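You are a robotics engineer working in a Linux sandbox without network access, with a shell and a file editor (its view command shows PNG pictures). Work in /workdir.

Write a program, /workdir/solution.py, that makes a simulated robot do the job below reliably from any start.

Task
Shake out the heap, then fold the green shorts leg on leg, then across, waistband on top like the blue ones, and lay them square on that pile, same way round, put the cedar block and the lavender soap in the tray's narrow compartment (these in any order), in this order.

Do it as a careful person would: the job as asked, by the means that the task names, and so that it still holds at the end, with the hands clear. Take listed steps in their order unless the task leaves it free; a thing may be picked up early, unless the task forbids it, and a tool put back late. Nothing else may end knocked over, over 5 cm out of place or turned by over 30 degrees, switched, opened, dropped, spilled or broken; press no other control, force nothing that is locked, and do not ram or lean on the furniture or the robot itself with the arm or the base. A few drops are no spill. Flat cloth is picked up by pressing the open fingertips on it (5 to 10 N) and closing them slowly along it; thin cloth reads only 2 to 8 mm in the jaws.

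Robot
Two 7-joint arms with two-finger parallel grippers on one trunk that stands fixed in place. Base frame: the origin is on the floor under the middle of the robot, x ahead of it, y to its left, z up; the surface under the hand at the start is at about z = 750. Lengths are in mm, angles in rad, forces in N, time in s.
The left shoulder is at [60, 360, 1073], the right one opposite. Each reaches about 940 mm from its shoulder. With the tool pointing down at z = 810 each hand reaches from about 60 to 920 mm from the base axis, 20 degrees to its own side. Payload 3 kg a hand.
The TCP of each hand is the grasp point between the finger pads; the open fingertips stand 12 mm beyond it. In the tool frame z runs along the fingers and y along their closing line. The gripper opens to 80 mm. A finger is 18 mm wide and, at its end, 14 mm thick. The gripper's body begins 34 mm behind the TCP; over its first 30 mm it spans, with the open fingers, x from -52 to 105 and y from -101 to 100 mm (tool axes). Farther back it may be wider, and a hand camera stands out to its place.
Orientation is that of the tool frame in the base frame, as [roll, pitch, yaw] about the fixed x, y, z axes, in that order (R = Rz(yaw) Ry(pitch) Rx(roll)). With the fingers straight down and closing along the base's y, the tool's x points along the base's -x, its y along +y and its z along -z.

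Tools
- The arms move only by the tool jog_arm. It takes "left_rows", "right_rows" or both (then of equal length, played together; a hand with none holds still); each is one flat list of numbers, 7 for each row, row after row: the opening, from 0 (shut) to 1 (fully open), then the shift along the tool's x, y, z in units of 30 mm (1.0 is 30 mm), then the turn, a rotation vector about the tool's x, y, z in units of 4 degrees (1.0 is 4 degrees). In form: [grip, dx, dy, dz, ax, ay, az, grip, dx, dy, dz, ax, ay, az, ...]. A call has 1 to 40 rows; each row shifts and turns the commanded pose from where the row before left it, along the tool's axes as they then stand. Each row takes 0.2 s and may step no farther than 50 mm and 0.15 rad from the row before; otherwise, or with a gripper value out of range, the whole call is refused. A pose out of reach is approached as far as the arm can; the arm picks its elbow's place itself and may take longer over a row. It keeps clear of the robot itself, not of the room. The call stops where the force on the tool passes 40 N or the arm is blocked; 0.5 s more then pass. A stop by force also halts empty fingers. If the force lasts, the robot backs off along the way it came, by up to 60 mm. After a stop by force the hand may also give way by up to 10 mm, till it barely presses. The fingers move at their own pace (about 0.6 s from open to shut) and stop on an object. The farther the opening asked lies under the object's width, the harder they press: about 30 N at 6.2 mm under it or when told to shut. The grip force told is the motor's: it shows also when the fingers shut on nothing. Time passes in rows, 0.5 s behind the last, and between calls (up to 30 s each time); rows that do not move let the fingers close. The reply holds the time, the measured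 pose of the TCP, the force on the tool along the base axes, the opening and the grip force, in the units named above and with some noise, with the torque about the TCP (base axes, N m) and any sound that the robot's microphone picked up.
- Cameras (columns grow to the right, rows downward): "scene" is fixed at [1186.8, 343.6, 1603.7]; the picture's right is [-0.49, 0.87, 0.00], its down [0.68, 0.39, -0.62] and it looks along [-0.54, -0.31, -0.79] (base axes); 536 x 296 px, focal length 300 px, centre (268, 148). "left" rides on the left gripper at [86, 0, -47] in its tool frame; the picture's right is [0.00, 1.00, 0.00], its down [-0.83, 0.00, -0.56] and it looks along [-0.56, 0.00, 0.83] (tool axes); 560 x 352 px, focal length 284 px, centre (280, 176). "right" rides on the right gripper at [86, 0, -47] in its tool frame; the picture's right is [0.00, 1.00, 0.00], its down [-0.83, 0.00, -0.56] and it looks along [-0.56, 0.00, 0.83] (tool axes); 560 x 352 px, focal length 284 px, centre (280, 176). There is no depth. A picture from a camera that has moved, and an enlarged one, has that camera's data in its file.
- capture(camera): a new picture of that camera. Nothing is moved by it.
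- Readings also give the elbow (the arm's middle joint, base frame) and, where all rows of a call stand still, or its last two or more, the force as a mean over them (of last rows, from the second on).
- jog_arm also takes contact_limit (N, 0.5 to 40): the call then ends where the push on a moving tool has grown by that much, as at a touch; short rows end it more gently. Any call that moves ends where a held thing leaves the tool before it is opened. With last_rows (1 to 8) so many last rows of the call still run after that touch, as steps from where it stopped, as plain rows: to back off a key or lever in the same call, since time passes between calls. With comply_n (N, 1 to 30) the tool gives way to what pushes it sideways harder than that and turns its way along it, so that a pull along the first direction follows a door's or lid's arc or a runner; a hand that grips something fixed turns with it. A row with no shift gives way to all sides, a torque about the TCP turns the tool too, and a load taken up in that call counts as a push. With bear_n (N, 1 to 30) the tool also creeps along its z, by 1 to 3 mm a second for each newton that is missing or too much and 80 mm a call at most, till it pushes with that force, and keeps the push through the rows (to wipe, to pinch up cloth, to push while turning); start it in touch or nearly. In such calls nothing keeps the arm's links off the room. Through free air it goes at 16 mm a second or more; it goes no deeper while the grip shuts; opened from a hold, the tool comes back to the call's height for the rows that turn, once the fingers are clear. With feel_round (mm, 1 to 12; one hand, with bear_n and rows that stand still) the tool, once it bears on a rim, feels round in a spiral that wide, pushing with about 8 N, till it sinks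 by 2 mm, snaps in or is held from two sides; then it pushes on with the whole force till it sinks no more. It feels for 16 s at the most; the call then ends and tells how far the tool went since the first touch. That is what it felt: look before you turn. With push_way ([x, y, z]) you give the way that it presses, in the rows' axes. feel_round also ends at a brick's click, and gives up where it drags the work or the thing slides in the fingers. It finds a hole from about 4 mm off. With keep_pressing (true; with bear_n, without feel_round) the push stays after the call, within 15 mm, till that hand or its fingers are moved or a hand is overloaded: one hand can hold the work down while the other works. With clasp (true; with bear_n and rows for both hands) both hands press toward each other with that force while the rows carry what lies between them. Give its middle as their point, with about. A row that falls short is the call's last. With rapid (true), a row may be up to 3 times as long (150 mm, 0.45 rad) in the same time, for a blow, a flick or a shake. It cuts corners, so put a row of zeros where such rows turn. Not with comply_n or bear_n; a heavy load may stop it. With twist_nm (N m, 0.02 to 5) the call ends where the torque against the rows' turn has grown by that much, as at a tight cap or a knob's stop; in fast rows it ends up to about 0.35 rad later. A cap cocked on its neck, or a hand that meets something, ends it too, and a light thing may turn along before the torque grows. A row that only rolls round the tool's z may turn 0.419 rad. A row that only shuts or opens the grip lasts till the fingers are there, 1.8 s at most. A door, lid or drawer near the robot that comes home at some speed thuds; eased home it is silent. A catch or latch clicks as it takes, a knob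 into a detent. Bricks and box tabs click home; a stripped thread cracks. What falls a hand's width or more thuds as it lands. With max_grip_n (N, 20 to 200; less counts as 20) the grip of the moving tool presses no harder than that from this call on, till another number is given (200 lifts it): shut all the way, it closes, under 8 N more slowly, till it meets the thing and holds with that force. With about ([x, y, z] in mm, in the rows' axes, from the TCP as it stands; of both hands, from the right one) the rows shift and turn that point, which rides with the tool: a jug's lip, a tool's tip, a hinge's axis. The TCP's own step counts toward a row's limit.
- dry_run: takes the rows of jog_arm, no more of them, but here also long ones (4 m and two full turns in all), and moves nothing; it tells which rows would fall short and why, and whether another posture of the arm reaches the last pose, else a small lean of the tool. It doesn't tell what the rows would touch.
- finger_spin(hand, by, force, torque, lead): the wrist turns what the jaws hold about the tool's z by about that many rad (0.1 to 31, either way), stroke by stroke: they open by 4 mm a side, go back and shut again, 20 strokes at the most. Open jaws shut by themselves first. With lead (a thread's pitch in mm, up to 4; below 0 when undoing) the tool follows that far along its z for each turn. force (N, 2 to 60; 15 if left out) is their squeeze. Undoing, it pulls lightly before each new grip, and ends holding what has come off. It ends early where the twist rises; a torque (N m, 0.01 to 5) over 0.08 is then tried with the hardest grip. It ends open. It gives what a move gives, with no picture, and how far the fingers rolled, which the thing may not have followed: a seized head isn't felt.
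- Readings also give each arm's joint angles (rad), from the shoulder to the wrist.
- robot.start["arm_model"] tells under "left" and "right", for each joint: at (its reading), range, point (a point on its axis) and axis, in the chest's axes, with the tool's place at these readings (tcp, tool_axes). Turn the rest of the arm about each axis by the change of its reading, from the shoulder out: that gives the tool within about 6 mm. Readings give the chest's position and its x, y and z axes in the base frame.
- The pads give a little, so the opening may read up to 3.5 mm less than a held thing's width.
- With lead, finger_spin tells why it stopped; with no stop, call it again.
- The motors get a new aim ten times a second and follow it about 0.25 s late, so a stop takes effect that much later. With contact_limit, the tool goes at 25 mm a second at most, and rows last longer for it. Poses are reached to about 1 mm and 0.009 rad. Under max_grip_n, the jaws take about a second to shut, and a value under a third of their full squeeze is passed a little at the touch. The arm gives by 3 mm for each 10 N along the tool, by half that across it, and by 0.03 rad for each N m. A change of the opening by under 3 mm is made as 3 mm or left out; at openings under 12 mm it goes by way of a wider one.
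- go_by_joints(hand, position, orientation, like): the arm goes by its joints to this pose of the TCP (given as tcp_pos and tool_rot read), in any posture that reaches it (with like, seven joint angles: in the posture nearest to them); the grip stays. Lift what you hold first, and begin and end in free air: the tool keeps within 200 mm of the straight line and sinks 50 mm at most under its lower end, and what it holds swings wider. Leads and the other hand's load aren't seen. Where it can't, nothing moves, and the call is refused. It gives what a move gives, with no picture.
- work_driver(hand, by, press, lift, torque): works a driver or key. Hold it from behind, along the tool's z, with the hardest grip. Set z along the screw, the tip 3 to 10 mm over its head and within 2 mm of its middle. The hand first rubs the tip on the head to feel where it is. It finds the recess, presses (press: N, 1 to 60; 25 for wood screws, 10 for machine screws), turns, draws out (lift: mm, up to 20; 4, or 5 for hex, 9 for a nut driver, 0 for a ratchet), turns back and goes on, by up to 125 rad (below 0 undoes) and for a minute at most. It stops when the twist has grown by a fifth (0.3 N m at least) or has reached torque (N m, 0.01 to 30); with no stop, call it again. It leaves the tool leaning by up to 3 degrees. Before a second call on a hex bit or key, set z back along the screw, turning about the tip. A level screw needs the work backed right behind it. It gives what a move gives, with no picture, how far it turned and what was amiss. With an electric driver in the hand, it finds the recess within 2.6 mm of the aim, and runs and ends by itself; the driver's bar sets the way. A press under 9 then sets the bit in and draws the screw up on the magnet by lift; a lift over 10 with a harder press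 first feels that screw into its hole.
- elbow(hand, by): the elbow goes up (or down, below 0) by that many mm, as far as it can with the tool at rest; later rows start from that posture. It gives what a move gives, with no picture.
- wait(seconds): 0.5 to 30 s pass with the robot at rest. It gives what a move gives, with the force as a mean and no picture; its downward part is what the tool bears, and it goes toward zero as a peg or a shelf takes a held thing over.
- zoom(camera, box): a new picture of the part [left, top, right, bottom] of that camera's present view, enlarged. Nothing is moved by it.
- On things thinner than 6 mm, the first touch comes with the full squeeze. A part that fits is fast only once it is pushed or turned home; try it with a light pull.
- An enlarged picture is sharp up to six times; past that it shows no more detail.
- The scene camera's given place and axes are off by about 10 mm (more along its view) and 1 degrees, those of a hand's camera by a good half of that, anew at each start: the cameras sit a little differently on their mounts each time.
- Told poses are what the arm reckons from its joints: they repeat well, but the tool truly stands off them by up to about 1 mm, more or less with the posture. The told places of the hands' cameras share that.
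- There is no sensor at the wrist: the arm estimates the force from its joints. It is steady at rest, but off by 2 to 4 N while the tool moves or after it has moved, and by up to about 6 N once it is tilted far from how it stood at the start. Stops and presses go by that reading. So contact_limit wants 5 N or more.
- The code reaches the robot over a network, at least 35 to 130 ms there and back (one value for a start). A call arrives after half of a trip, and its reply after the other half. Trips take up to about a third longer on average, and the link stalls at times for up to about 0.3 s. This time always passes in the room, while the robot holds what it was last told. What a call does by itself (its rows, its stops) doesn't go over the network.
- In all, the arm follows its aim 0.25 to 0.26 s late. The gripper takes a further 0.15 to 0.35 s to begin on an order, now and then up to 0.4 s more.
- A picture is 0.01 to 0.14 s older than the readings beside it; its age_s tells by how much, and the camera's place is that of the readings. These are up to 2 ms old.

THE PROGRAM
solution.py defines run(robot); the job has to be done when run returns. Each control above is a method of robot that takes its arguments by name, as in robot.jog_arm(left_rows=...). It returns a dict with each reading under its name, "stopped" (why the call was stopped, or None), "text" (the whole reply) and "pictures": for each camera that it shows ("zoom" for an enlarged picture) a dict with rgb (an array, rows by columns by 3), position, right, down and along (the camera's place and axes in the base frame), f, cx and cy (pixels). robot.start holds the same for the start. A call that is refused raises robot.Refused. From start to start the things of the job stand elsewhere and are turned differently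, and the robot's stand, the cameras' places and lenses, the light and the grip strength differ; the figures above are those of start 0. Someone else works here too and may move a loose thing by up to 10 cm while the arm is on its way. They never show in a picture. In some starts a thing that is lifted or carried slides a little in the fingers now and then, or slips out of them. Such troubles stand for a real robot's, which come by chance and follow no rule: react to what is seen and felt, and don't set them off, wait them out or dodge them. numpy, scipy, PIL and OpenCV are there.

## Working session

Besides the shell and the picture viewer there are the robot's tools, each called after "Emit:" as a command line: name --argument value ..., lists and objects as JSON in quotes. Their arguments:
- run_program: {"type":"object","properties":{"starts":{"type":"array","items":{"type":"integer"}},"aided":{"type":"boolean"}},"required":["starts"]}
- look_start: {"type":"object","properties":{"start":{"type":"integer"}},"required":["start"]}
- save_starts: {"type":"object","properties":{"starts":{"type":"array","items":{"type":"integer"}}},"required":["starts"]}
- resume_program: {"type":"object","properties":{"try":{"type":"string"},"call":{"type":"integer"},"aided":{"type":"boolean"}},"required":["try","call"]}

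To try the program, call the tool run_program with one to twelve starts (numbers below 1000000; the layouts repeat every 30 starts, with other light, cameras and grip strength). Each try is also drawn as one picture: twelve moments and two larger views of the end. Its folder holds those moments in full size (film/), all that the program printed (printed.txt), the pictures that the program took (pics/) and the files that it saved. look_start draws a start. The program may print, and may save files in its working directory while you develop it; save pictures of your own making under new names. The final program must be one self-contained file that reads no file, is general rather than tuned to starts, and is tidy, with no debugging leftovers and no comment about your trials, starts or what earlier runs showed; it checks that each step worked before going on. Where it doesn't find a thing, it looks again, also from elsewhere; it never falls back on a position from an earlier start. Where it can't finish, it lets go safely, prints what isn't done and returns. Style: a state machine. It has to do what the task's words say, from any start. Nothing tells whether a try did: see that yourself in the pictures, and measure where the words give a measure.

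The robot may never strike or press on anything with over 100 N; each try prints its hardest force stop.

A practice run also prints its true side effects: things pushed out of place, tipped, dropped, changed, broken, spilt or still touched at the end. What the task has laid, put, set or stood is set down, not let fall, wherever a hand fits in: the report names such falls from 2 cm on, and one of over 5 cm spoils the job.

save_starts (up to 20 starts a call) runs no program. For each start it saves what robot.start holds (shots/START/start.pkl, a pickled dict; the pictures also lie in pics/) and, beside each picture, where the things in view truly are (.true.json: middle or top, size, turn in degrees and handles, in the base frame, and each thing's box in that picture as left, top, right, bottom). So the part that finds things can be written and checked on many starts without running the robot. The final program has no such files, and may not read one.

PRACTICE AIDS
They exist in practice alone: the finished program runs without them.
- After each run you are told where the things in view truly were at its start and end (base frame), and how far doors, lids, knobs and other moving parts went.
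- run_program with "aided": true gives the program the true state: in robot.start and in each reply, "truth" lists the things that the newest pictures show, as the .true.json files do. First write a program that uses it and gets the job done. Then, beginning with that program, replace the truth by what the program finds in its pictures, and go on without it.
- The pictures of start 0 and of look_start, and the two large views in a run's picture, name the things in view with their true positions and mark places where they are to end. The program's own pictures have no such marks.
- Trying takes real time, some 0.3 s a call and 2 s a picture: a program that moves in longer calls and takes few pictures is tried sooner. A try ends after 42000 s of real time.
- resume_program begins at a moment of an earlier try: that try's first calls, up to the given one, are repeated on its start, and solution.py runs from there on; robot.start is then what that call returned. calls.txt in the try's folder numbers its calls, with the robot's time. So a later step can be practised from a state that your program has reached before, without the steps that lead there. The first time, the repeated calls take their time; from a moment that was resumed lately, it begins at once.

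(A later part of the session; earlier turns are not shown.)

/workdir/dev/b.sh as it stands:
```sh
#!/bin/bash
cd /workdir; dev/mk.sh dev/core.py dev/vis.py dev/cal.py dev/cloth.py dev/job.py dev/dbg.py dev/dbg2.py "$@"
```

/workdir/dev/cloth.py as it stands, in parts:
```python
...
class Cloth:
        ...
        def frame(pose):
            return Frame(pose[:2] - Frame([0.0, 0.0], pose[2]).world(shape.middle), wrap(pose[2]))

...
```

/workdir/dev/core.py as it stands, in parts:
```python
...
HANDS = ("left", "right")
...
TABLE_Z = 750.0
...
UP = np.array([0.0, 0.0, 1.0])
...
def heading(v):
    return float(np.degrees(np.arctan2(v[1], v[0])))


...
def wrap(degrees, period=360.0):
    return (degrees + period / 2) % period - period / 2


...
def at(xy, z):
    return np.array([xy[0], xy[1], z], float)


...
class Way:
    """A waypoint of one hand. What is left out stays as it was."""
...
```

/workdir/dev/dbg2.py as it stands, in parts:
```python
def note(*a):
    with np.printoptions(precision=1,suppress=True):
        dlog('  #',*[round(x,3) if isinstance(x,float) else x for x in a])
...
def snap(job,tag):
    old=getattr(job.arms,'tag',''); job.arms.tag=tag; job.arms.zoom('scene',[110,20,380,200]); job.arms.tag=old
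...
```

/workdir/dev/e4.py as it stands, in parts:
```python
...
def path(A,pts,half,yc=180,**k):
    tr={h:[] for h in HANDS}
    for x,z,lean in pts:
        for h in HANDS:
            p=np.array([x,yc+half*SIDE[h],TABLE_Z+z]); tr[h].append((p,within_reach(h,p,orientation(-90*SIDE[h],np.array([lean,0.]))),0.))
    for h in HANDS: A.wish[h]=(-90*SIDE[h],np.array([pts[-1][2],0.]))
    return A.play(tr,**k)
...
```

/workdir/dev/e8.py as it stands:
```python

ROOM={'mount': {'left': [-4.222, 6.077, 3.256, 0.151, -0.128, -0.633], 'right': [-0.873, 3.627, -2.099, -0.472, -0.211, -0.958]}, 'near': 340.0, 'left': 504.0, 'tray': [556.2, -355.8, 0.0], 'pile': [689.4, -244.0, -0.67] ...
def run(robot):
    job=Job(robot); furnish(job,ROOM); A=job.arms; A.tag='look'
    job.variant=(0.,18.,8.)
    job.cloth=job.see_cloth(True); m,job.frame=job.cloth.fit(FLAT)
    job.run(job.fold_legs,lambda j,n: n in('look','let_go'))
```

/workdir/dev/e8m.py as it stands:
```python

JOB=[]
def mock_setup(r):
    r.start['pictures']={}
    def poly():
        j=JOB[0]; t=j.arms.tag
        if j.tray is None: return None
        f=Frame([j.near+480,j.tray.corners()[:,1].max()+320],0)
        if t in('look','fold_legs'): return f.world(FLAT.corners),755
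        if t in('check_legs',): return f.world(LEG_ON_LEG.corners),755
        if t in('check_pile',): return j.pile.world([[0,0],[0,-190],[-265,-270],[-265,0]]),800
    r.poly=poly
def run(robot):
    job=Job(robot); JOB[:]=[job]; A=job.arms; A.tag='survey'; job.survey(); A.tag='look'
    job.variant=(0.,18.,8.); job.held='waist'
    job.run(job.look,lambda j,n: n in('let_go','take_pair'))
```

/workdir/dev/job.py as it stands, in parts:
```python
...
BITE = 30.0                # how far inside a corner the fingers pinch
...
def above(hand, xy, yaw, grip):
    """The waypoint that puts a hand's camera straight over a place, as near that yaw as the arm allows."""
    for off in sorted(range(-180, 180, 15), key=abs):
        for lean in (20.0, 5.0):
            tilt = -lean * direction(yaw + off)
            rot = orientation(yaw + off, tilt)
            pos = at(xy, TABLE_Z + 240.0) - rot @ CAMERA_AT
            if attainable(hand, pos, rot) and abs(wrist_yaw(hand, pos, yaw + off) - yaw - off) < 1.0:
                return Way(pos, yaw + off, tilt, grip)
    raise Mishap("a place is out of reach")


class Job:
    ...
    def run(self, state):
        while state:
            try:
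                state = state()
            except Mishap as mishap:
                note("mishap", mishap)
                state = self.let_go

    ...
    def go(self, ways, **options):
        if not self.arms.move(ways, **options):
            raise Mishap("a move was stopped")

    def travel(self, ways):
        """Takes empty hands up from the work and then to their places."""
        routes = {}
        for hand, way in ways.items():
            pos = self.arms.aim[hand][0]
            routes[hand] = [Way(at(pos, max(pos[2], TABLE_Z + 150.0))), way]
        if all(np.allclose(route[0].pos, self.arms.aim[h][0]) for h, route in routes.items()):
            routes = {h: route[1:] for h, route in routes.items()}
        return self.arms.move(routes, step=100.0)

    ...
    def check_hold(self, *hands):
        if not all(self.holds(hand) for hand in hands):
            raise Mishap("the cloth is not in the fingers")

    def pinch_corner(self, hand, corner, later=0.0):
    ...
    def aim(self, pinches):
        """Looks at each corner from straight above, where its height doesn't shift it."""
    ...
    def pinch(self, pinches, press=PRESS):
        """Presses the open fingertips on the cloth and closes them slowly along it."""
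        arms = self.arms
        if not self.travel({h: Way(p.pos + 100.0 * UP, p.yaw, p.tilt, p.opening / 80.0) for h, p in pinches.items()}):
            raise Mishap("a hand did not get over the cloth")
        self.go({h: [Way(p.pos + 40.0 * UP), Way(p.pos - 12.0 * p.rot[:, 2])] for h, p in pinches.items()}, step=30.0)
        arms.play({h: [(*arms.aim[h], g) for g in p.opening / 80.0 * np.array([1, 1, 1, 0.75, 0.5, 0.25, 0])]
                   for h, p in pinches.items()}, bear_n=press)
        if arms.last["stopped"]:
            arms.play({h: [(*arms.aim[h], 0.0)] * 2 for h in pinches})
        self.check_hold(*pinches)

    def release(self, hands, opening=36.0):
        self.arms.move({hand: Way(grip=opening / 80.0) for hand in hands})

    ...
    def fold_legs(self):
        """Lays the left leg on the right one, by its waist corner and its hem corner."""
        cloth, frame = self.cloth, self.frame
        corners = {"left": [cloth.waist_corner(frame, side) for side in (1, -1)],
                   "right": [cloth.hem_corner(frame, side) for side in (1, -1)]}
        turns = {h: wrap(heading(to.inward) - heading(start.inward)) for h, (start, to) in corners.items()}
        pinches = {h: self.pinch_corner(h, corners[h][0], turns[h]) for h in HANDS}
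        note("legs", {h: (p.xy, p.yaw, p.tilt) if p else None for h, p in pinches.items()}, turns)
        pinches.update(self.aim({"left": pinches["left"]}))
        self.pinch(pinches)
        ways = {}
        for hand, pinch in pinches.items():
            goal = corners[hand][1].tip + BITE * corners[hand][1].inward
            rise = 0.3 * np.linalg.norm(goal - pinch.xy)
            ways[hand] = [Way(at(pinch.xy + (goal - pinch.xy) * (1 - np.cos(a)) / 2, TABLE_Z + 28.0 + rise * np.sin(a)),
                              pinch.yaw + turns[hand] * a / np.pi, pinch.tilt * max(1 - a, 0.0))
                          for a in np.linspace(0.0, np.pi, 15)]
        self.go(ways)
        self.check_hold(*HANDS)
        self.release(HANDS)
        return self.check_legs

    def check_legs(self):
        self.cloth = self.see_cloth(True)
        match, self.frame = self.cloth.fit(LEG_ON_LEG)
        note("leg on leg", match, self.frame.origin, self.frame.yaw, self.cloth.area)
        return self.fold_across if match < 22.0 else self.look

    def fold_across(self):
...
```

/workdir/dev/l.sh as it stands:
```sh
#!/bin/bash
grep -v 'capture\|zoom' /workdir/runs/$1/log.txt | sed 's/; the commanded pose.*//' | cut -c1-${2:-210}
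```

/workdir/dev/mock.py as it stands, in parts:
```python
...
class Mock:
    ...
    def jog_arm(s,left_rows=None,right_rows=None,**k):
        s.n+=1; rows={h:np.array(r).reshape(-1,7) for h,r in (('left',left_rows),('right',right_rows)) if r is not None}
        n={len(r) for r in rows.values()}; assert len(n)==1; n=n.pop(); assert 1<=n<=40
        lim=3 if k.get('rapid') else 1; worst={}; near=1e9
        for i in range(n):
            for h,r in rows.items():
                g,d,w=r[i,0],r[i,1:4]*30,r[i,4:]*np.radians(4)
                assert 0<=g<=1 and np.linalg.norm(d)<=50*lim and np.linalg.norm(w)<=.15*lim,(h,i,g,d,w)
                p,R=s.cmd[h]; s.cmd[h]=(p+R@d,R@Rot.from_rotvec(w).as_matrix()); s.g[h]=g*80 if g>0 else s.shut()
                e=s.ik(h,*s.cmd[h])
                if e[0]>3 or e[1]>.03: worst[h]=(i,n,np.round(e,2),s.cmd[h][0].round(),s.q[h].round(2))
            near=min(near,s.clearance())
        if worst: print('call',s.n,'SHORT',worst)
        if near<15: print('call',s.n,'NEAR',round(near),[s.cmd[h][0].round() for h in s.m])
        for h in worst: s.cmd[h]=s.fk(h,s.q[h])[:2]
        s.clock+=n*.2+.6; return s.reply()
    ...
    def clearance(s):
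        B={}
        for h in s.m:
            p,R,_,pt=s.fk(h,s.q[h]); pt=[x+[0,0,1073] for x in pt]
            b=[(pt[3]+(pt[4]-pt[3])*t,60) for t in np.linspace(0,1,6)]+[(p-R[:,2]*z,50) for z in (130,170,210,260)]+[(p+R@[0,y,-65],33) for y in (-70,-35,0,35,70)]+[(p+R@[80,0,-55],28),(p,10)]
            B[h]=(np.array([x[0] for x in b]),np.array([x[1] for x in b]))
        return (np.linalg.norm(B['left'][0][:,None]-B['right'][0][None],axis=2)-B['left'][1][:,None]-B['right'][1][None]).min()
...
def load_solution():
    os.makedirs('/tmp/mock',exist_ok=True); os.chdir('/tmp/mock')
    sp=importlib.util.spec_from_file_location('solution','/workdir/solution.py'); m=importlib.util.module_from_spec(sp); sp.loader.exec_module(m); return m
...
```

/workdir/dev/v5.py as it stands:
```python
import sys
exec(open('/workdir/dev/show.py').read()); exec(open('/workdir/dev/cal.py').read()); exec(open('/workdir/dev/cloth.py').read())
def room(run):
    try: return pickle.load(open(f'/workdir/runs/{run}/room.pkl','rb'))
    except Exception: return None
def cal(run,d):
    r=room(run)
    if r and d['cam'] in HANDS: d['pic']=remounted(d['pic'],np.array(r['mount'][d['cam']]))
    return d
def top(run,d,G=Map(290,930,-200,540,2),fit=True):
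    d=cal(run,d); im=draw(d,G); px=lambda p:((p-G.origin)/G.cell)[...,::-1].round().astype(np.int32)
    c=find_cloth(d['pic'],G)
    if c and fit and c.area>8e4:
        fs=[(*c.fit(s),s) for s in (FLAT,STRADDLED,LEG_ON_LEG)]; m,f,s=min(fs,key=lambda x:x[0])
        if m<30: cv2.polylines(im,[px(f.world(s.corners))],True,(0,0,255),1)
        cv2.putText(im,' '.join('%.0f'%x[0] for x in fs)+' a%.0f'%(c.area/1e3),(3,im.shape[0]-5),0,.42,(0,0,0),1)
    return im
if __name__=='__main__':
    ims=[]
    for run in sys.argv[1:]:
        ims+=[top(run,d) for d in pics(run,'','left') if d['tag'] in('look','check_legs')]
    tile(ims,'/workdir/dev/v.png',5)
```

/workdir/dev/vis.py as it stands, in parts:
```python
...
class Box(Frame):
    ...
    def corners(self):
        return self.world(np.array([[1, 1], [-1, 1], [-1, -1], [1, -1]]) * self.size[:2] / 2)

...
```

```bash
cd /workdir; python3 dev/v5.py 009_start1 010_start1; dev/l.sh 009_start1 200 | head -90
```

```text
[1 80.2s 54r] spread L(530 344 1340) g5.3 f(0 0 0) R(532 26 1340) g2.7 f(-1 1 -3) | 540 433 917 / 580 53 859 / 535 29 1312 / 546 375 1299 / 561 222 1309 0.16 1358.0 
[2 82.8s 80r] spread L(531 344 1340) g5.3 f(0 -1 -1) R(533 26 1339) g2.7 f(0 2 -1) | 671 401 937 / 662 76 873 / 536 29 1311 / 555 376 1300 / 565 222 1311 0.32 1358.0 
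[3 85.6s 108r] spread L(280 343 1330) g5.3 f(1 -0 -1) R(282 26 1329) g2.7 f(-0 0 0) | 249 440 908 / 327 47 845 / 283 28 1301 / 293 374 1288 / 309 222 1294 0.14 1348.0 
[4 92.7s 182r] spread L(809 347 777) g5.3 f(-2 -0 0) R(811 25 776) g2.7 f(-1 1 -1) | 408 467 768 / 351 16 765 / 821 33 751 / 794 381 751 / 842 224 752 0.82 796.0 
[5 93.9s 193r] spread L(810 346 777) g36.5 f(-1 0 0) R(811 25 776) g35.7 f(-1 2 -1) | 408 467 768 / 351 16 765 / 823 33 753 / 795 380 751 / 848 221 751 0.83 795.0 
[6 96.8s 200r] survey L(601 219 1152) g80.2 f(0 -1 2) R(601 -441 1097) g80.2 f(0 1 0) | 408 467 768 / 351 16 765 / 823 33 754 / 795 380 751 / 848 221 751 0.83 795.0 
[9 98.7s 203r] survey L(650 115 1117) g80.2 f(0 0 1) R(668 -333 1085) g80.2 f(0 -1 1) | 408 467 768 / 351 16 765 / 823 33 754 / 795 380 751 / 848 221 751 0.83 795.0 
[12 101.6s 206r] survey L(453 194 1264) g80.2 f(1 -1 0) R(536 -344 1125) g80.2 f(1 1 1) | 408 467 768 / 351 16 765 / 823 33 754 / 795 380 751 / 848 221 751 0.83 795.0 
ROOM {'mount': {'left': [-4.222, 6.077, 3.256, 0.151, -0.128, -0.633], 'right': [-0.873, 3.627, -2.099, -0.472, -0.211, -0.958]}, 'near': 340.0, 'left': 504.0, 'tray': [556.2, -355.8, 0.0], 'pile': [6
[15 104.5s 211r] look L(454 194 1264) g80.2 f(-1 -0 1) R(536 -344 1126) g80.2 f(1 1 -1) | 408 467 768 / 351 16 765 / 823 33 754 / 795 380 751 / 848 221 751 0.83 795.0 
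  # flat 10.089 [846.5 219.9] -6.44 204724.0
  # straddled 41.315 [791.5 278.8] 12.617
[17 108.1s 215r] take_pair L(817 410 873) g63.8 f(-0 -0 2) R(806 52 876) g63.8 f(-1 1 -1) | 408 467 768 / 351 16 765 / 823 33 754 / 795 380 751 / 848 221 751 0.83 795.0 
[18 109.4s 219r] take_pair L(818 410 777) g63.8 f(0 -0 2) R(798 52 777) g63.8 f(-2 1 1) | 408 467 768 / 351 16 765 / 823 33 753 / 795 380 751 / 848 221 752 0.83 794.0 
[19 118.2s 282r] take_pair L(818 409 765) g6.1 f(-1 -1 6) R(807 55 768) g3.0 f(-2 2 7) | 410 469 768 / 356 14 765 / 830 45 756 / 788 384 751 / 841 229 751 0.82 786.0 
[20 121.5s 310r] spread L(529 344 1335) g4.6 f(0 -1 -1) R(532 28 1338) g3.0 f(-0 0 -2) | 566 379 942 / 467 -63 903 / 541 17 1314 / 507 320 1308 / 539 187 1240 0.14 1350.0 
[21 124.2s 332r] spread L(530 343 1335) g4.6 f(0 1 -0) R(534 28 1336) g3.0 f(1 0 -0) | 763 361 1043 / 631 9 908 / 543 16 1313 / 513 320 1308 / 546 186 1240 0.35 1350.0 
[22 127.0s 351r] spread L(279 342 1326) g4.6 f(-1 -1 -1) R(283 29 1329) g3.0 f(1 -1 0) | 242 374 926 / 283 -56 893 / 292 16 1305 / 259 320 1298 / 286 185 1229 0.15 1340.0 
[23 133.4s 423r] spread L(807 344 772) g4.6 f(-1 -0 -0) R(809 23 773) g3.0 f(-2 1 1) | 401 403 756 / 368 -88 766 / 818 18 751 / 781 316 752 / 723 177 752 0.74 796.0 
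[24 134.5s 446r] spread L(807 344 773) g36.5 f(-1 -1 -0) R(809 23 772) g35.7 f(-0 -0 1) | 400 403 756 / 368 -88 766 / 825 30 752 / 779 321 751 / 722 177 751 0.75 793.0 
[25 138.1s 469r] look L(452 191 1259) g36.5 f(-0 0 0) R(534 -338 1125) g35.7 f(-2 1 -1) | 400 403 756 / 368 -88 766 / 820 20 753 / 779 321 751 / 722 177 751 0.75 794.0 
  # flat 17.092 [820.7 169.8] -1.022 185772.0
  # straddled 34.036 [726.9 159.5] -4.032
[27 141.1s 473r] take_pair L(805 336 870) g64.2 f(-0 -0 3) R(800 31 874) g63.8 f(-2 -0 1) | 400 403 756 / 368 -88 766 / 820 20 753 / 779 321 751 / 722 177 751 0.75 794.0 
[28 142.6s 487r] take_pair L(806 337 772) g64.2 f(-1 0 0) R(793 32 773) g63.8 f(-1 1 1) | 400 403 756 / 368 -88 766 / 822 21 752 / 779 321 751 / 722 177 752 0.75 793.0 
[29 150.9s 718r] take_pair L(806 338 763) g6.5 f(-2 1 7) R(800 32 767) g7.2 f(-2 2 8) | 406 403 756 / 369 -88 766 / 810 18 755 / 780 323 755 / 726 174 753 0.75 795.0 
[30 154.5s 814r] spread L(531 345 1336) g6.1 f(-1 -1 -1) R(531 29 1335) g6.1 f(-2 -1 -3) | 584 355 952 / 527 -34 924 / 531 14 1314 / 508 329 1325 / 544 182 1246 0.14 1365.0 
[31 157.1s 876r] spread L(533 344 1335) g6.1 f(1 0 -1) R(533 28 1334) g6.1 f(-2 1 -0) | 725 311 1004 / 684 -67 966 / 534 13 1313 / 512 327 1322 / 560 181 1244 0.34 1361.0 
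[32 159.8s 936r] spread L(281 345 1327) g6.1 f(0 -0 -2) R(281 29 1326) g6.1 f(-2 0 -3) | 270 337 929 / 252 -14 911 / 280 13 1306 / 259 328 1315 / 286 181 1231 0.13 1354.0 
[33 166.2s 1098r] spread L(808 342 772) g6.1 f(-1 0 1) R(808 24 771) g3.4 f(-2 -1 1) | 396 354 761 / 388 -105 766 / 816 11 752 / 785 328 759 / 720 172 753 0.74 798.0 
[34 167.6s 1127r] spread L(808 342 772) g36.1 f(-1 0 1) R(808 25 773) g35.0 f(0 1 3) | 396 354 761 / 388 -105 766 / 814 9 751 / 781 336 755 / 720 172 753 0.75 795.0 
[35 171.5s 1152r] look L(454 191 1262) g36.1 f(-0 -0 1) R(535 -337 1124) g35.3 f(-0 0 1) | 396 354 761 / 388 -105 766 / 808 3 752 / 781 336 755 / 720 172 753 0.75 795.0 
  # flat 17.508 [825.3 165.9] 0.539 184836.0
  # straddled 36.209 [735.5 153.2] -2.884
[37 175.3s 1157r] take_pair L(818 337 869) g63.8 f(-0 0 0) R(794 15 871) g63.5 f(-0 -1 0) | 396 354 761 / 388 -105 766 / 808 3 752 / 781 336 755 / 720 172 753 0.75 795.0 
[38 177.4s 1180r] take_pair L(817 337 772) g63.8 f(0 -1 2) R(788 16 773) g63.5 f(-3 -0 2) | 396 354 761 / 388 -105 766 / 809 3 751 / 781 336 755 / 720 172 753 0.75 795.0 
[39 185.8s 1382r] take_pair L(817 338 763) g2.7 f(-3 1 6) R(793 16 767) g5.3 f(-1 -0 7) | 396 354 761 / 388 -105 766 / 803 2 753 / 778 325 760 / 727 163 753 0.76 791.0 
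[40 189.1s 1456r] spread L(531 344 1337) g2.7 f(-0 -0 -1) R(532 26 1336) g4.9 f(1 1 -0) | 554 352 925 / 543 -65 933 / 533 13 1317 / 511 326 1316 / 535 166 1244 0.13 1356.0 
[41 192.0s 1519r] spread L(531 344 1337) g2.7 f(0 0 -1) R(532 25 1337) g4.9 f(-0 0 -0) | 699 366 969 / 667 -78 967 / 533 12 1317 / 515 326 1316 / 527 165 1243 0.25 1356.0 
[42 194.8s 1586r] spread L(282 344 1328) g2.7 f(0 -2 -1) R(282 25 1327) g4.9 f(-1 0 -0) | 253 340 914 / 216 -33 920 / 284 11 1308 / 261 326 1308 / 278 164 1233 0.14 1346.0 
[43 201.5s 1740r] spread L(808 344 772) g2.7 f(-0 0 0) R(808 24 771) g3.4 f(-0 -0 0) | 389 373 761 / 392 -118 766 / 816 14 753 / 775 328 763 / 716 162 753 0.76 795.0 
[44 202.8s 1772r] spread L(808 344 772) g36.5 f(0 0 0) R(809 25 774) g35.7 f(-2 2 2) | 389 373 761 / 392 -118 766 / 812 4 752 / 773 332 756 / 716 162 752 0.77 796.0 
[45 206.7s 1814r] look L(454 191 1262) g36.5 f(0 0 1) R(537 -340 1123) g36.5 f(-1 -0 -1) | 389 373 761 / 392 -118 766 / 805 -8 752 / 773 332 757 / 718 161 752 0.78 796.0 
  # flat 13.87 [824.4 164.3] 1.883 192308.0
  # straddled 36.357 [730.7 153.1] 0.202
[47 209.8s 1819r] take_pair L(803 334 869) g64.6 f(-0 -0 1) R(802 6 870) g64.2 f(0 -0 -0) | 389 373 761 / 392 -118 766 / 805 -8 752 / 773 332 757 / 718 161 752 0.78 796.0 
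[48 211.9s 1846r] take_pair L(803 334 773) g64.6 f(-0 0 1) R(795 6 772) g64.2 f(0 -0 1) | 389 373 761 / 392 -118 766 / 806 -8 752 / 773 332 757 / 718 161 752 0.78 796.0 
[49 219.7s 2033r] take_pair L(804 334 763) g0.0 f(-3 1 7) R(800 5 767) g4.9 f(-1 -1 7) | 391 372 761 / 392 -118 766 / 808 -8 754 / 769 317 757 / 722 156 752 0.77 796.0 
  # MISHAP the cloth is not in the fingers
```

View /workdir/dev/v.png

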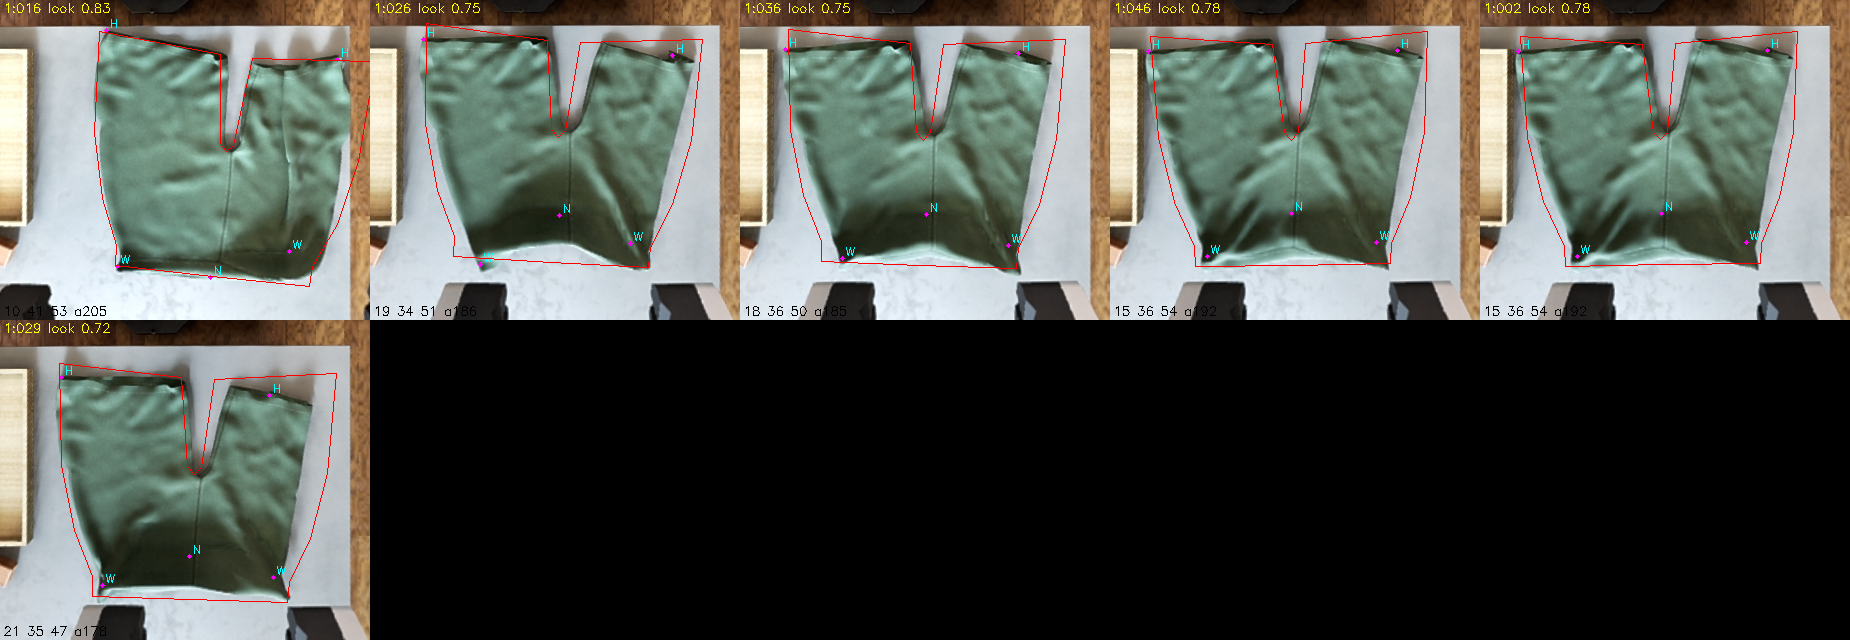

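```bash
cd /workdir; python3 - <<'E'
s=open('dev/job.py').read()
old=s[s.index('        turns = {h: wrap(heading(to.inward)'):s.index('        self.go(ways)\n        self.check_hold(*HANDS)\n        self.release(HANDS)\n        return self.check_legs')]
new='''        turns = {"left": wrap(heading(corners["left"][1].inward) - heading(corners["left"][0].inward)), "right": -40.0}
        pinches = {h: self.pinch_corner(h, corners[h][0], turns[h]) for h in HANDS}
        note("legs", {h: (p.xy, p.yaw, p.tilt) if p else None for h, p in pinches.items()}, turns)
        pinches.update(self.aim({"left": pinches["left"]}))
        self.travel({"right": Way([self.near + 20.0, self.left - 250.0, TABLE_Z + 130.0], pinches["right"].yaw - 20.0, pinches["right"].tilt)})
        self.pinch(pinches)
        ways = {}
        leans = {"left": np.array([25.0, 0.0]), "right": np.array([25.0, 42.0])}
        for hand, pinch in pinches.items():
            goal = corners[hand][1].tip + BITE * corners[hand][1].inward
            ways[hand] = [Way(at(pinch.xy + (goal - pinch.xy) * (1 - np.cos(a)) / 2, TABLE_Z + 30.0 + 100.0 * np.sin(a)),
                              pinch.yaw + turns[hand] * a / np.pi, pinch.tilt + (leans[hand] - pinch.tilt) * np.sin(a))
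                          for a in np.linspace(0.0, np.pi, 15)]
'''
s=s.replace(old,new)
s=s.replace("Way(p.pos + 100.0 * UP, p.yaw","Way(p.pos + 75.0 * UP, p.yaw").replace("TABLE_Z + 150.0))), way]","TABLE_Z + 125.0))), way]")
open('dev/job.py','w').write(s)
s=open('dev/e8m.py').read()
s=s.replace("r.start['pictures']={}","r.start['pictures']={'scene':r.start['pictures']['scene']}")
open('dev/e8m.py','w').write(s)
E
dev/b.sh dev/e8m.py; python3 dev/mock.py 1; cut -c1-250 /tmp/mock/log.txt | sed 's/| 530 158.*//' | grep -v capture; python3 dev/mock.py 23
```

```text
call 18 SHORT {'right': (22, 23, array([18.04,  0.08]), array([379., -71., 780.]), array([-0.07,  0.66,  0.59,  2.78, -0.13, -0.58, -3.13]))}
clock 26.4 calls 18
[1 1.8s 0r] survey L(600 215 1152) g80.0 f(0 0 0) R(600 -437 1098) g80.0 f(0 0 0) 
[4 3.6s 0r] survey L(649 110 1116) g80.0 f(0 0 0) R(666 -330 1086) g80.0 f(0 0 0) 
[7 6.4s 0r] survey L(453 190 1264) g80.0 f(0 0 0) R(534 -340 1126) g80.0 f(0 0 0) 
ROOM {'mount': {'left': [-1.145, -0.987, 0.723, -0.094, 0.096, -0.068], 'right': [0.142, 0.674, 0.279, 0.135, -0.013, -0.065]}, 'near': 340.0, 'left': 504.0, 'tray': [555.5, -355.0, 0.0], 'pile': [686.5, -244.0, 0.0], 'blocks': {'cedar block': [776.9
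[10 9.2s 2r] look L(670 185 1262) g80.0 f(0 0 0) R(534 -340 1126) g80.0 f(0 0 0) 
  # flat 1.381 [819.4 185.2] -0.019 219712.0
  # legs {'left': (array([797.1, 359.6]), np.float64(41.63339265486858), array([0., 0.])), 'right': (array([378.8, 441. ]), np.float64(246.04075503133936), array([14.2, 32. ]))} {'left': -84.08135422683256, 'right': -40.0}
[12 13.0s 3r] fold_legs L(824 461 936) g76.0 f(0 0 0) R(534 -340 1126) g80.0 f(0 0 0) 
  # aim left [819.5 379.5] [820.2 377.9] [-1.  -0.1]
[14 16.4s 3r] fold_legs L(824 461 936) g76.0 f(0 0 0) R(361 255 881) g80.0 f(0 0 0) 
[15 17.8s 3r] fold_legs L(793 366 837) g76.0 f(0 0 0) R(377 435 841) g76.0 f(0 0 0) 
[16 19.2s 3r] fold_legs L(793 366 774) g76.0 f(0 0 0) R(374 429 776) g76.0 f(0 0 0) 
[17 21.2s 3r] fold_legs L(793 366 774) g4.0 f(0 0 0) R(374 429 776) g4.0 f(0 0 0) 
[18 26.4s 3r] fold_legs L(797 12 780) g4.0 f(0 0 0) R(366 -73 768) g4.0 f(0 0 0) 
  # MISHAP a move was stopped
call 18 SHORT {'right': (22, 23, array([36.42,  0.16]), array([ 427., -119.,  780.]), array([ 0.98,  0.58, -0.23,  2.76,  0.25, -0.58, -2.15]))}
clock 24.6 calls 18
```

```bash
cd /workdir; python3 - <<'E'
s=open('dev/job.py').read()
s=s.replace("pinch.tilt + (leans[hand] - pinch.tilt) * np.sin(a))","pinch.tilt * (1 - a / np.pi) + leans[hand] * np.sin(a))").replace('"right": np.array([25.0, 42.0])','"right": np.array([10.0, 25.0])')
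open('dev/job.py','w').write(s)
E
dev/b.sh dev/e8m.py; python3 dev/mock.py 1; cut -c1-250 /tmp/mock/log.txt | sed 's/| 530 158.*//' | grep -v capture | tail -n +13; python3 dev/mock.py 23
```

```text
[17 21.2s 3r] fold_legs L(793 366 774) g4.0 f(0 0 0) R(374 429 776) g4.0 f(0 0 0) 
[18 26.8s 3r] fold_legs L(797 12 780) g4.0 f(0 0 0) R(379 -71 780) g4.0 f(0 0 0) 
[19 27.6s 3r] fold_legs L(797 12 780) g36.0 f(0 0 0) R(379 -71 780) g36.0 f(0 0 0) 
[20 31.0s 3r] check_legs L(670 184 1262) g80.0 f(0 0 0) R(534 -340 1126) g80.0 f(0 0 0) 
  # leg on leg 1.365 [819.7 185.5] 0.0 110476.0
  # across 0.329 {'left': np.float64(-3.5147459244765), 'right': np.float64(-266.51475104804734)} {'left': (array([556., 164.]), np.float64(-89.9998531957765), array([ 0., -0.])), 'right': (array([556., -63.]), np.float64(90.0001468042235), array([-0
[23 32.8s 3r] fold_across L(556 164 837) g76.0 f(0 0 0) R(556 -63 837) g76.0 f(0 0 0) 
[24 34.0s 3r] fold_across L(556 164 774) g76.0 f(0 0 0) R(556 -63 774) g76.0 f(0 0 0) 
[25 36.0s 3r] fold_across L(556 164 774) g4.0 f(0 0 0) R(556 -63 774) g4.0 f(0 0 0) 
[26 38.6s 3r] fold_across L(556 164 1093) g4.0 f(0 0 0) R(556 -63 1093) g4.0 f(0 0 0) 
[27 44.0s 4r] lay_on_pile L(354 -262 1093) g4.0 f(0 0 0) R(354 -489 1093) g4.0 f(0 0 0) 
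[28] zoom scene hang
[29 46.2s 4r] lay_on_pile L(430 -262 810) g4.0 f(0 0 0) R(430 -489 810) g4.0 f(0 0 0) 
[30] zoom scene laid
[31 47.0s 4r] lay_on_pile L(430 -262 810) g30.0 f(0 0 0) R(430 -489 810) g30.0 f(0 0 0) 
[32 48.2s 4r] lay_on_pile L(385 -262 845) g30.0 f(0 0 0) R(385 -489 845) g30.0 f(0 0 0) 
[33 50.4s 4r] check_pile L(453 190 1264) g80.0 f(0 0 0) R(534 -340 1126) g80.0 f(0 0 0) 
  # packet [-265. -269.] [-1.  1.] 61596.0
[35] zoom right check_pile
[36] zoom right check_pile
[37 52.2s 4r] stow L(453 190 1264) g80.0 f(0 0 0) R(720 -175 1002) g80.0 f(0 0 0) 
  # carry cedar block [ 777.8 -205.9] 67.15 {'take': Way([ 778. -206.  767.],67,[-4. -9.],0.8), 'put': Way([ 510. -186.  773.],90,[ -0. -10.],None)}
[39 53.2s 4r] stow L(453 190 1264) g80.0 f(0 0 0) R(789 -125 936) g64.0 f(0 0 0) 
  # seen None
call 20 SHORT {'right': (10, 11, array([601.42,   2.9 ]), array([ 534., -340., 1126.]), array([ 1.19,  1.41, -2.86,  0.75, -2.  , -0.58,  2.08]))}
call 20 NEAR 1 [array([ 718.,  144., 1262.]), array([ 534., -340., 1126.])]
call 23 SHORT {'right': (7, 8, array([119.29,   0.53]), array([ 606., -111.,  837.]), array([ 0.56,  1.  , -0.28,  1.06, -2.86, -0.58,  1.87]))}
clock 30.8 calls 23Traceback (most recent call last):
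  File "/workdir/dev/mock.py", line 94, in <module>
    m.run(r); print('clock',r.clock,'calls',r.n)
    ~~~~~^^^
  File "/workdir/solution.py", line 1235, in run
    job.run(job.look,lambda j,n: n in('let_go','take_pair'))
    ~~~~~~~^^^^^^^^^^^^^^^^^^^^^^^^^^^^^^^^^^^^^^^^^^^^^^^^^
  File "/workdir/solution.py", line 1200, in _run
    try: state=state()
               ~~~~~^^
  File "/workdir/solution.py", line 1142, in stow
    moved = np.linalg.norm(seen.origin - block.origin)
                           ^^^^^^^^^^^
AttributeError: 'NoneType' object has no attribute 'origin'
```

```bash
cd /workdir; cat > /tmp/a.py <<'E'
import sys; sys.path.insert(0,'/workdir/dev')
import mock,numpy as np
m=mock.load_solution(); r=mock.Mock(23); m.mock_setup(r)
ik=r.ik
def ik2(h,p,R):
    e=ik(h,p,R)
    if h=='right' and 14<=r.n<=20: print(r.n,p.round(),R[:,2].round(2),r.q[h].round(2),np.round(e,2))
    return e
r.ik=ik2
print(np.round(r.m['right']['range'],2).tolist())
try: m.run(r)
except Exception as e: print(e)
E
python3 /tmp/a.py | awk 'NR==1||NR%2==0'; python3 dev/mock.py 1 2>/dev/null; cat > /tmp/b.py <<'E'
import pickle,glob,cv2,numpy as np
ims=[pickle.load(open(f'/tmp/mock/p0{n}.pkl','rb'))['pic']['rgb'][...,::-1] for n in (38,40)]
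cv2.imwrite('/workdir/dev/v.png',np.hstack(ims))
E
python3 /tmp/b.py
```

```text
[[-2.86, 2.86], [-1.73, 1.73], [-2.86, 2.86], [0.1, 3.04], [-2.86, 2.86], [-0.58, 3.12], [-3.65, 2.08]]
14 [ 523. -291. 1104.] [-0.27  0.02 -0.96] [ 0.1  -0.1   0.03  2.06  0.05  1.45 -0.17] [0. 0.]
14 [ 500. -192. 1059.] [-0.1   0.05 -0.99] [ 0.23 -0.17  0.1   2.28  0.11  1.11 -0.56] [0. 0.]
14 [ 477.  -93. 1014.] [ 0.07  0.08 -0.99] [ 0.38 -0.13  0.18  2.41  0.08  0.77 -0.89] [0. 0.]
14 [454.   6. 969.] [ 0.24  0.11 -0.96] [ 0.5   0.02  0.25  2.41 -0.2   0.46 -1.04] [0. 0.]
14 [431. 105. 925.] [ 0.4   0.14 -0.91] [ 0.71  0.26  0.17  2.25 -0.81  0.37 -0.93] [0. 0.]
14 [408. 204. 880.] [ 0.55  0.16 -0.82] [ 0.94  0.51  0.1   1.97 -1.2   0.47 -1.02] [0. 0.]
15 [411. 241. 872.] [ 0.55  0.16 -0.82] [ 0.96  0.6   0.11  1.84 -1.15  0.52 -1.13] [0. 0.]
15 [413. 279. 864.] [ 0.55  0.16 -0.82] [ 0.99  0.7   0.13  1.69 -1.1   0.56 -1.25] [0. 0.]
15 [416. 316. 856.] [ 0.55  0.16 -0.82] [ 1.02  0.81  0.14  1.52 -1.04  0.62 -1.38] [0. 0.]
15 [419. 353. 848.] [ 0.55  0.16 -0.82] [ 1.05  0.94  0.15  1.32 -0.99  0.68 -1.52] [0. 0.]
15 [421. 390. 840.] [ 0.55  0.16 -0.82] [ 1.08  1.09  0.16  1.07 -0.92  0.76 -1.68] [0. 0.]
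16 [421. 390. 805.] [ 0.55  0.16 -0.82] [ 1.1   1.17  0.13  1.02 -0.92  0.73 -1.67] [0. 0.]
16 [415. 388. 775.] [ 0.55  0.16 -0.82] [ 1.12  1.22  0.1   1.   -0.92  0.71 -1.64] [0. 0.]
17 [415. 388. 775.] [ 0.55  0.16 -0.82] [ 1.13  1.22  0.09  1.   -0.91  0.7  -1.64] [0. 0.]
17 [415. 388. 775.] [ 0.55  0.16 -0.82] [ 1.13  1.22  0.08  1.   -0.89  0.7  -1.64] [0. 0.]
17 [415. 388. 775.] [ 0.55  0.16 -0.82] [ 1.14  1.21  0.07  1.   -0.89  0.7  -1.65] [0. 0.]
18 [428. 393. 780.] [ 0.56  0.18 -0.81] [ 1.13  1.24  0.07  0.96 -0.87  0.69 -1.67] [0. 0.]
18 [428. 386. 802.] [ 0.54  0.24 -0.8 ] [ 1.12  1.13  0.04  1.12 -0.9   0.57 -1.56] [0. 0.]
18 [428. 337. 842.] [ 0.52  0.38 -0.76] [ 1.13  0.88 -0.09  1.5  -1.06  0.26 -1.22] [0. 0.]
18 [428. 272. 864.] [ 0.5   0.44 -0.75] [ 1.21  0.72 -0.3   1.73 -1.33  0.02 -0.83] [0.01 0.  ]
18 [428. 221. 874.] [ 0.47  0.47 -0.74] [ 1.24  0.65 -0.39  1.78 -1.86 -0.08 -0.25] [0.18 0.  ]
18 [427. 165. 879.] [ 0.45  0.48 -0.76] [ 0.96  0.52 -0.11  1.9  -2.24 -0.02  0.03] [0. 0.]
18 [427. 108. 879.] [ 0.41  0.47 -0.78] [ 0.72  0.44  0.08  2.02 -2.46 -0.01  0.19] [0. 0.]
18 [427.  53. 874.] [ 0.37  0.45 -0.81] [ 0.52  0.39  0.22  2.11 -2.6  -0.05  0.3 ] [0.01 0.  ]
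18 [427.   2. 864.] [ 0.32  0.4  -0.86] [ 0.39  0.37  0.27  2.17 -2.67 -0.11  0.34] [0.01 0.  ]
18 [427. -63. 842.] [ 0.23  0.3  -0.93] [ 0.42  0.38  0.12  2.19 -2.67 -0.23  0.34] [0. 0.]
18 [427. -94. 823.] [ 0.16  0.21 -0.96] [ 0.56  0.44 -0.07  2.15 -2.71 -0.33  0.42] [0. 0.]
18 [ 427. -113.  802.] [ 0.08  0.11 -0.99] [ 0.69  0.54 -0.2   2.07 -2.77 -0.44  0.55] [0. 0.]
18 [ 427. -119.  780.] [-0. -0. -1.] [ 0.78  0.67 -0.28  1.96 -2.82 -0.56  0.69] [0. 0.]
20 [ 427. -119.  875.] [-0. -0. -1.] [ 0.88  0.48 -0.39  1.98 -2.86 -0.58  0.74] [34.75  0.15]
20 [ 448. -163.  925.] [-0.07 -0.   -1.  ] [ 0.8   0.42 -0.44  1.91 -2.86 -0.58  1.19] [78.47  0.35]
20 [ 470. -207.  975.] [-0.14 -0.   -0.99] [ 0.73  0.4  -0.51  1.78 -2.86 -0.58  1.64] [132.8    0.59]
20 [ 491. -252. 1026.] [-0.21 -0.   -0.98] [ 0.69  0.4  -0.63  1.56 -2.86 -0.58  2.08] [202.2   0.9]
20 [ 513. -296. 1076.] [-0.28 -0.   -0.96] [ 1.17  0.79 -1.7   1.14 -2.57 -0.58  2.08] [378.48   1.71]
20 [ 534. -340. 1126.] [-0.35 -0.   -0.94] [ 1.19  1.41 -2.86  0.75 -2.   -0.58  2.08] [601.42   2.9 ]
call 20 NEAR 1 [array([ 718.,  144., 1262.]), array([ 534., -340., 1126.])]
```

View /workdir/dev/v.png

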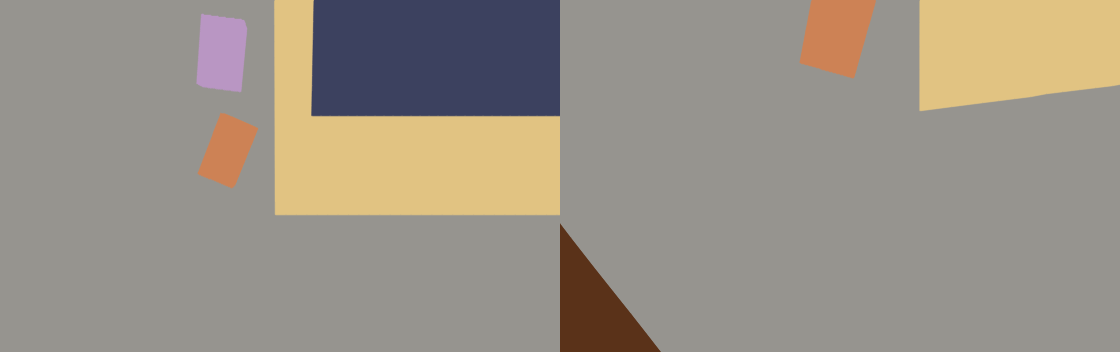

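```bash
cd /workdir; sed -i 's/for lean in (20.0, 5.0):/for lean in (20.0, 32.0):/' dev/job.py
python3 - <<'E'
s=open('/workdir/dev/mock.py').read()
s=s.replace("worst={}; near=1e9","worst={}; near=1e9; bend=9")
s=s.replace("            near=min(near,s.clearance())","            near=min(near,s.clearance()); bend=min(bend,s.q['left'][5],s.q['right'][5])")
s=s.replace("        if near<15:","        if bend<.25: print('call',s.n,'WRIST',round(bend,2))\n        if near<float(os.environ.get('NEAR',15)):")
open('/workdir/dev/mock.py','w').write(s)
E
for r in "0.0, 0.0" "0.0, 8.0" "-10.0, 10.0"; do for l in 25.0 40.0; do
sed -i "s/leans = {.*/leans = {\"left\": np.array([$l, 0.0]), \"right\": np.array([$r])}/" dev/job.py; dev/b.sh dev/e8m.py; echo "== $r $l"; NEAR=60 python3 dev/mock.py 1 23 2>&1 | cut -c1-200| tail -n 12; done; done
```

```text
== 0.0, 0.0 25.0
call 33 WRIST 0.07
clock 82.79999999999998 calls 64
call 15 NEAR 37 [array([845., 308., 838.]), array([421., 390., 840.])]
call 16 NEAR 54 [array([843., 307., 775.]), array([415., 388., 775.])]
call 18 WRIST -0.02
call 18 NEAR 5 [array([846., -36., 780.]), array([ 427., -119.,  780.])]
call 19 WRIST 0.01
call 29 WRIST 0.0
call 31 WRIST 0.01
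call 32 WRIST 0.03
call 33 WRIST 0.2
clock 81.8 calls 64
== 0.0, 0.0 40.0
call 33 WRIST 0.07
clock 84.0 calls 64
call 15 NEAR 37 [array([845., 308., 838.]), array([421., 390., 840.])]
call 16 NEAR 54 [array([843., 307., 775.]), array([415., 388., 775.])]
call 18 WRIST 0.0
call 18 NEAR -18 [array([846., -36., 780.]), array([ 427., -119.,  780.])]
call 19 WRIST 0.02
call 29 WRIST 0.0
call 31 WRIST 0.01
call 32 WRIST 0.03
call 33 WRIST 0.2
clock 82.8 calls 64
== 0.0, 8.0 25.0
call 33 WRIST 0.07
clock 82.79999999999998 calls 64
call 15 NEAR 37 [array([845., 308., 838.]), array([421., 390., 840.])]
call 16 NEAR 54 [array([843., 307., 775.]), array([415., 388., 775.])]
call 18 WRIST -0.02
call 18 NEAR 22 [array([846., -36., 780.]), array([ 427., -119.,  780.])]
call 19 WRIST 0.01
call 29 WRIST 0.0
call 31 WRIST 0.01
call 32 WRIST 0.03
call 33 WRIST 0.2
clock 81.8 calls 64
== 0.0, 8.0 40.0
call 33 WRIST 0.07
clock 84.0 calls 64
call 15 NEAR 37 [array([845., 308., 838.]), array([421., 390., 840.])]
call 16 NEAR 54 [array([843., 307., 775.]), array([415., 388., 775.])]
call 18 WRIST 0.0
call 18 NEAR 3 [array([846., -36., 780.]), array([ 427., -119.,  780.])]
call 19 WRIST 0.02
call 29 WRIST 0.0
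call 31 WRIST 0.01
call 32 WRIST 0.03
call 33 WRIST 0.2
clock 82.8 calls 64
== -10.0, 10.0 25.0
call 33 WRIST 0.07
clock 82.79999999999998 calls 64
call 15 NEAR 37 [array([845., 308., 838.]), array([421., 390., 840.])]
call 16 NEAR 54 [array([843., 307., 775.]), array([415., 388., 775.])]
call 18 WRIST -0.02
call 18 NEAR -2 [array([846., -36., 780.]), array([ 427., -119.,  780.])]
call 19 WRIST 0.01
call 29 WRIST 0.0
call 31 WRIST 0.01
call 32 WRIST 0.03
call 33 WRIST 0.2
clock 81.8 calls 64
== -10.0, 10.0 40.0
call 33 WRIST 0.07
clock 84.0 calls 64
call 15 NEAR 37 [array([845., 308., 838.]), array([421., 390., 840.])]
call 16 NEAR 54 [array([843., 307., 775.]), array([415., 388., 775.])]
call 18 WRIST 0.0
call 18 NEAR -16 [array([846., -36., 780.]), array([ 427., -119.,  780.])]
call 19 WRIST 0.02
call 29 WRIST 0.0
call 31 WRIST 0.01
call 32 WRIST 0.04
call 33 WRIST 0.2
clock 82.8 calls 64
```

```bash
cd /workdir; sed -i 's/leans = {.*/leans = {"left": np.array([15.0, 0.0]), "right": np.array([0.0, 8.0])}/' dev/job.py
python3 - <<'E'
s=open('/workdir/dev/job.py').read()
s=s.replace('''        self.go(ways)
        self.check_hold(*HANDS)
        self.release(HANDS)
        return self.check_legs''','''        self.go(ways)
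        self.check_hold(*HANDS)
        snap(self, "legs")
        self.release(HANDS)
        return self.check_legs''')
s=s.replace('''        self.check_hold(*HANDS)
        return self.lay_on_pile''','''        self.check_hold(*HANDS)
        snap(self, "lifted")
        return self.lay_on_pile''')
s=s.replace('''self.frame.yaw, self.cloth.area)
''','''self.frame.yaw, self.cloth.area)
        snap(self, "folded")
''')
s=s.replace("match < 22.0 else","match < 40.0 else")
open('/workdir/dev/job.py','w').write(s)
E
dev/b.sh dev/e8m.py; python3 dev/mock.py 1; dev/b.sh dev/e8.py
```

```text
call 14 WRIST -0.11
call 15 WRIST -0.05
call 16 WRIST 0.19
call 17 WRIST 0.19
call 18 WRIST 0.1
call 20 WRIST 0.21
call 32 WRIST 0.01
call 34 WRIST 0.01
call 35 WRIST 0.01
call 36 WRIST 0.07
clock 82.39999999999999 calls 67
```

Emit:
resume_program --try "009_start1" --call 84 --aided true

```text
start 1: the program ran to its end; ended at 304 s after 58 calls; force stops 0; side effects: none; picture: runs/011_start1/film.png
truly, at the start (base frame, mm): green shorts middle [576.0, 117.0, 781.0], its own corners (two of the hem, then the upper outer ends) [[530.0, 158.0, 751.0], [550.0, 50.0, 751.0], [561.0, 39.0, 783.0], [470.0, 115.0, 752.0]], the middle of its top edge [610.0, 37.0, 807.0], 22% lying open; cedar block middle [778.0, -206.0, 761.0], turned -113.0 degrees; tray's narrow compartment top [556.0, -186.0, 756.0], turned -90.0 degrees; lavender soap middle [781.0, -307.0, 762.0], turned -97.0 degrees; folded blue shorts middle [555.0, -400.0, 780.0], turned -90.0 degrees; pine linen tray middle [555.0, -355.0, 762.0], turned -90.0 degrees; folded blue shorts middle [539.0, -412.0, 764.0], turned -91.0 degrees
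truly, at the end (base frame, mm): green shorts middle [525.0, -331.0, 802.0], its own corners (two of the hem, then the upper outer ends) [[539.0, -417.0, 791.0], [567.0, -466.0, 797.0], [700.0, -292.0, 799.0], [649.0, -330.0, 822.0]], the middle of its top edge [539.0, -215.0, 787.0], 25% lying open; cedar block middle [511.0, -188.0, 767.0], turned -90.0 degrees; tray's narrow compartment top [556.0, -187.0, 756.0], turned -90.0 degrees; lavender soap middle [630.0, -184.0, 771.0], turned 177.0 degrees; folded blue shorts middle [555.0, -400.0, 780.0], turned -90.0 degrees; folded blue shorts middle [539.0, -412.0, 764.0], turned -91.0 degrees; pine linen tray middle [554.0, -356.0, 762.0], turned -90.0 degrees
```

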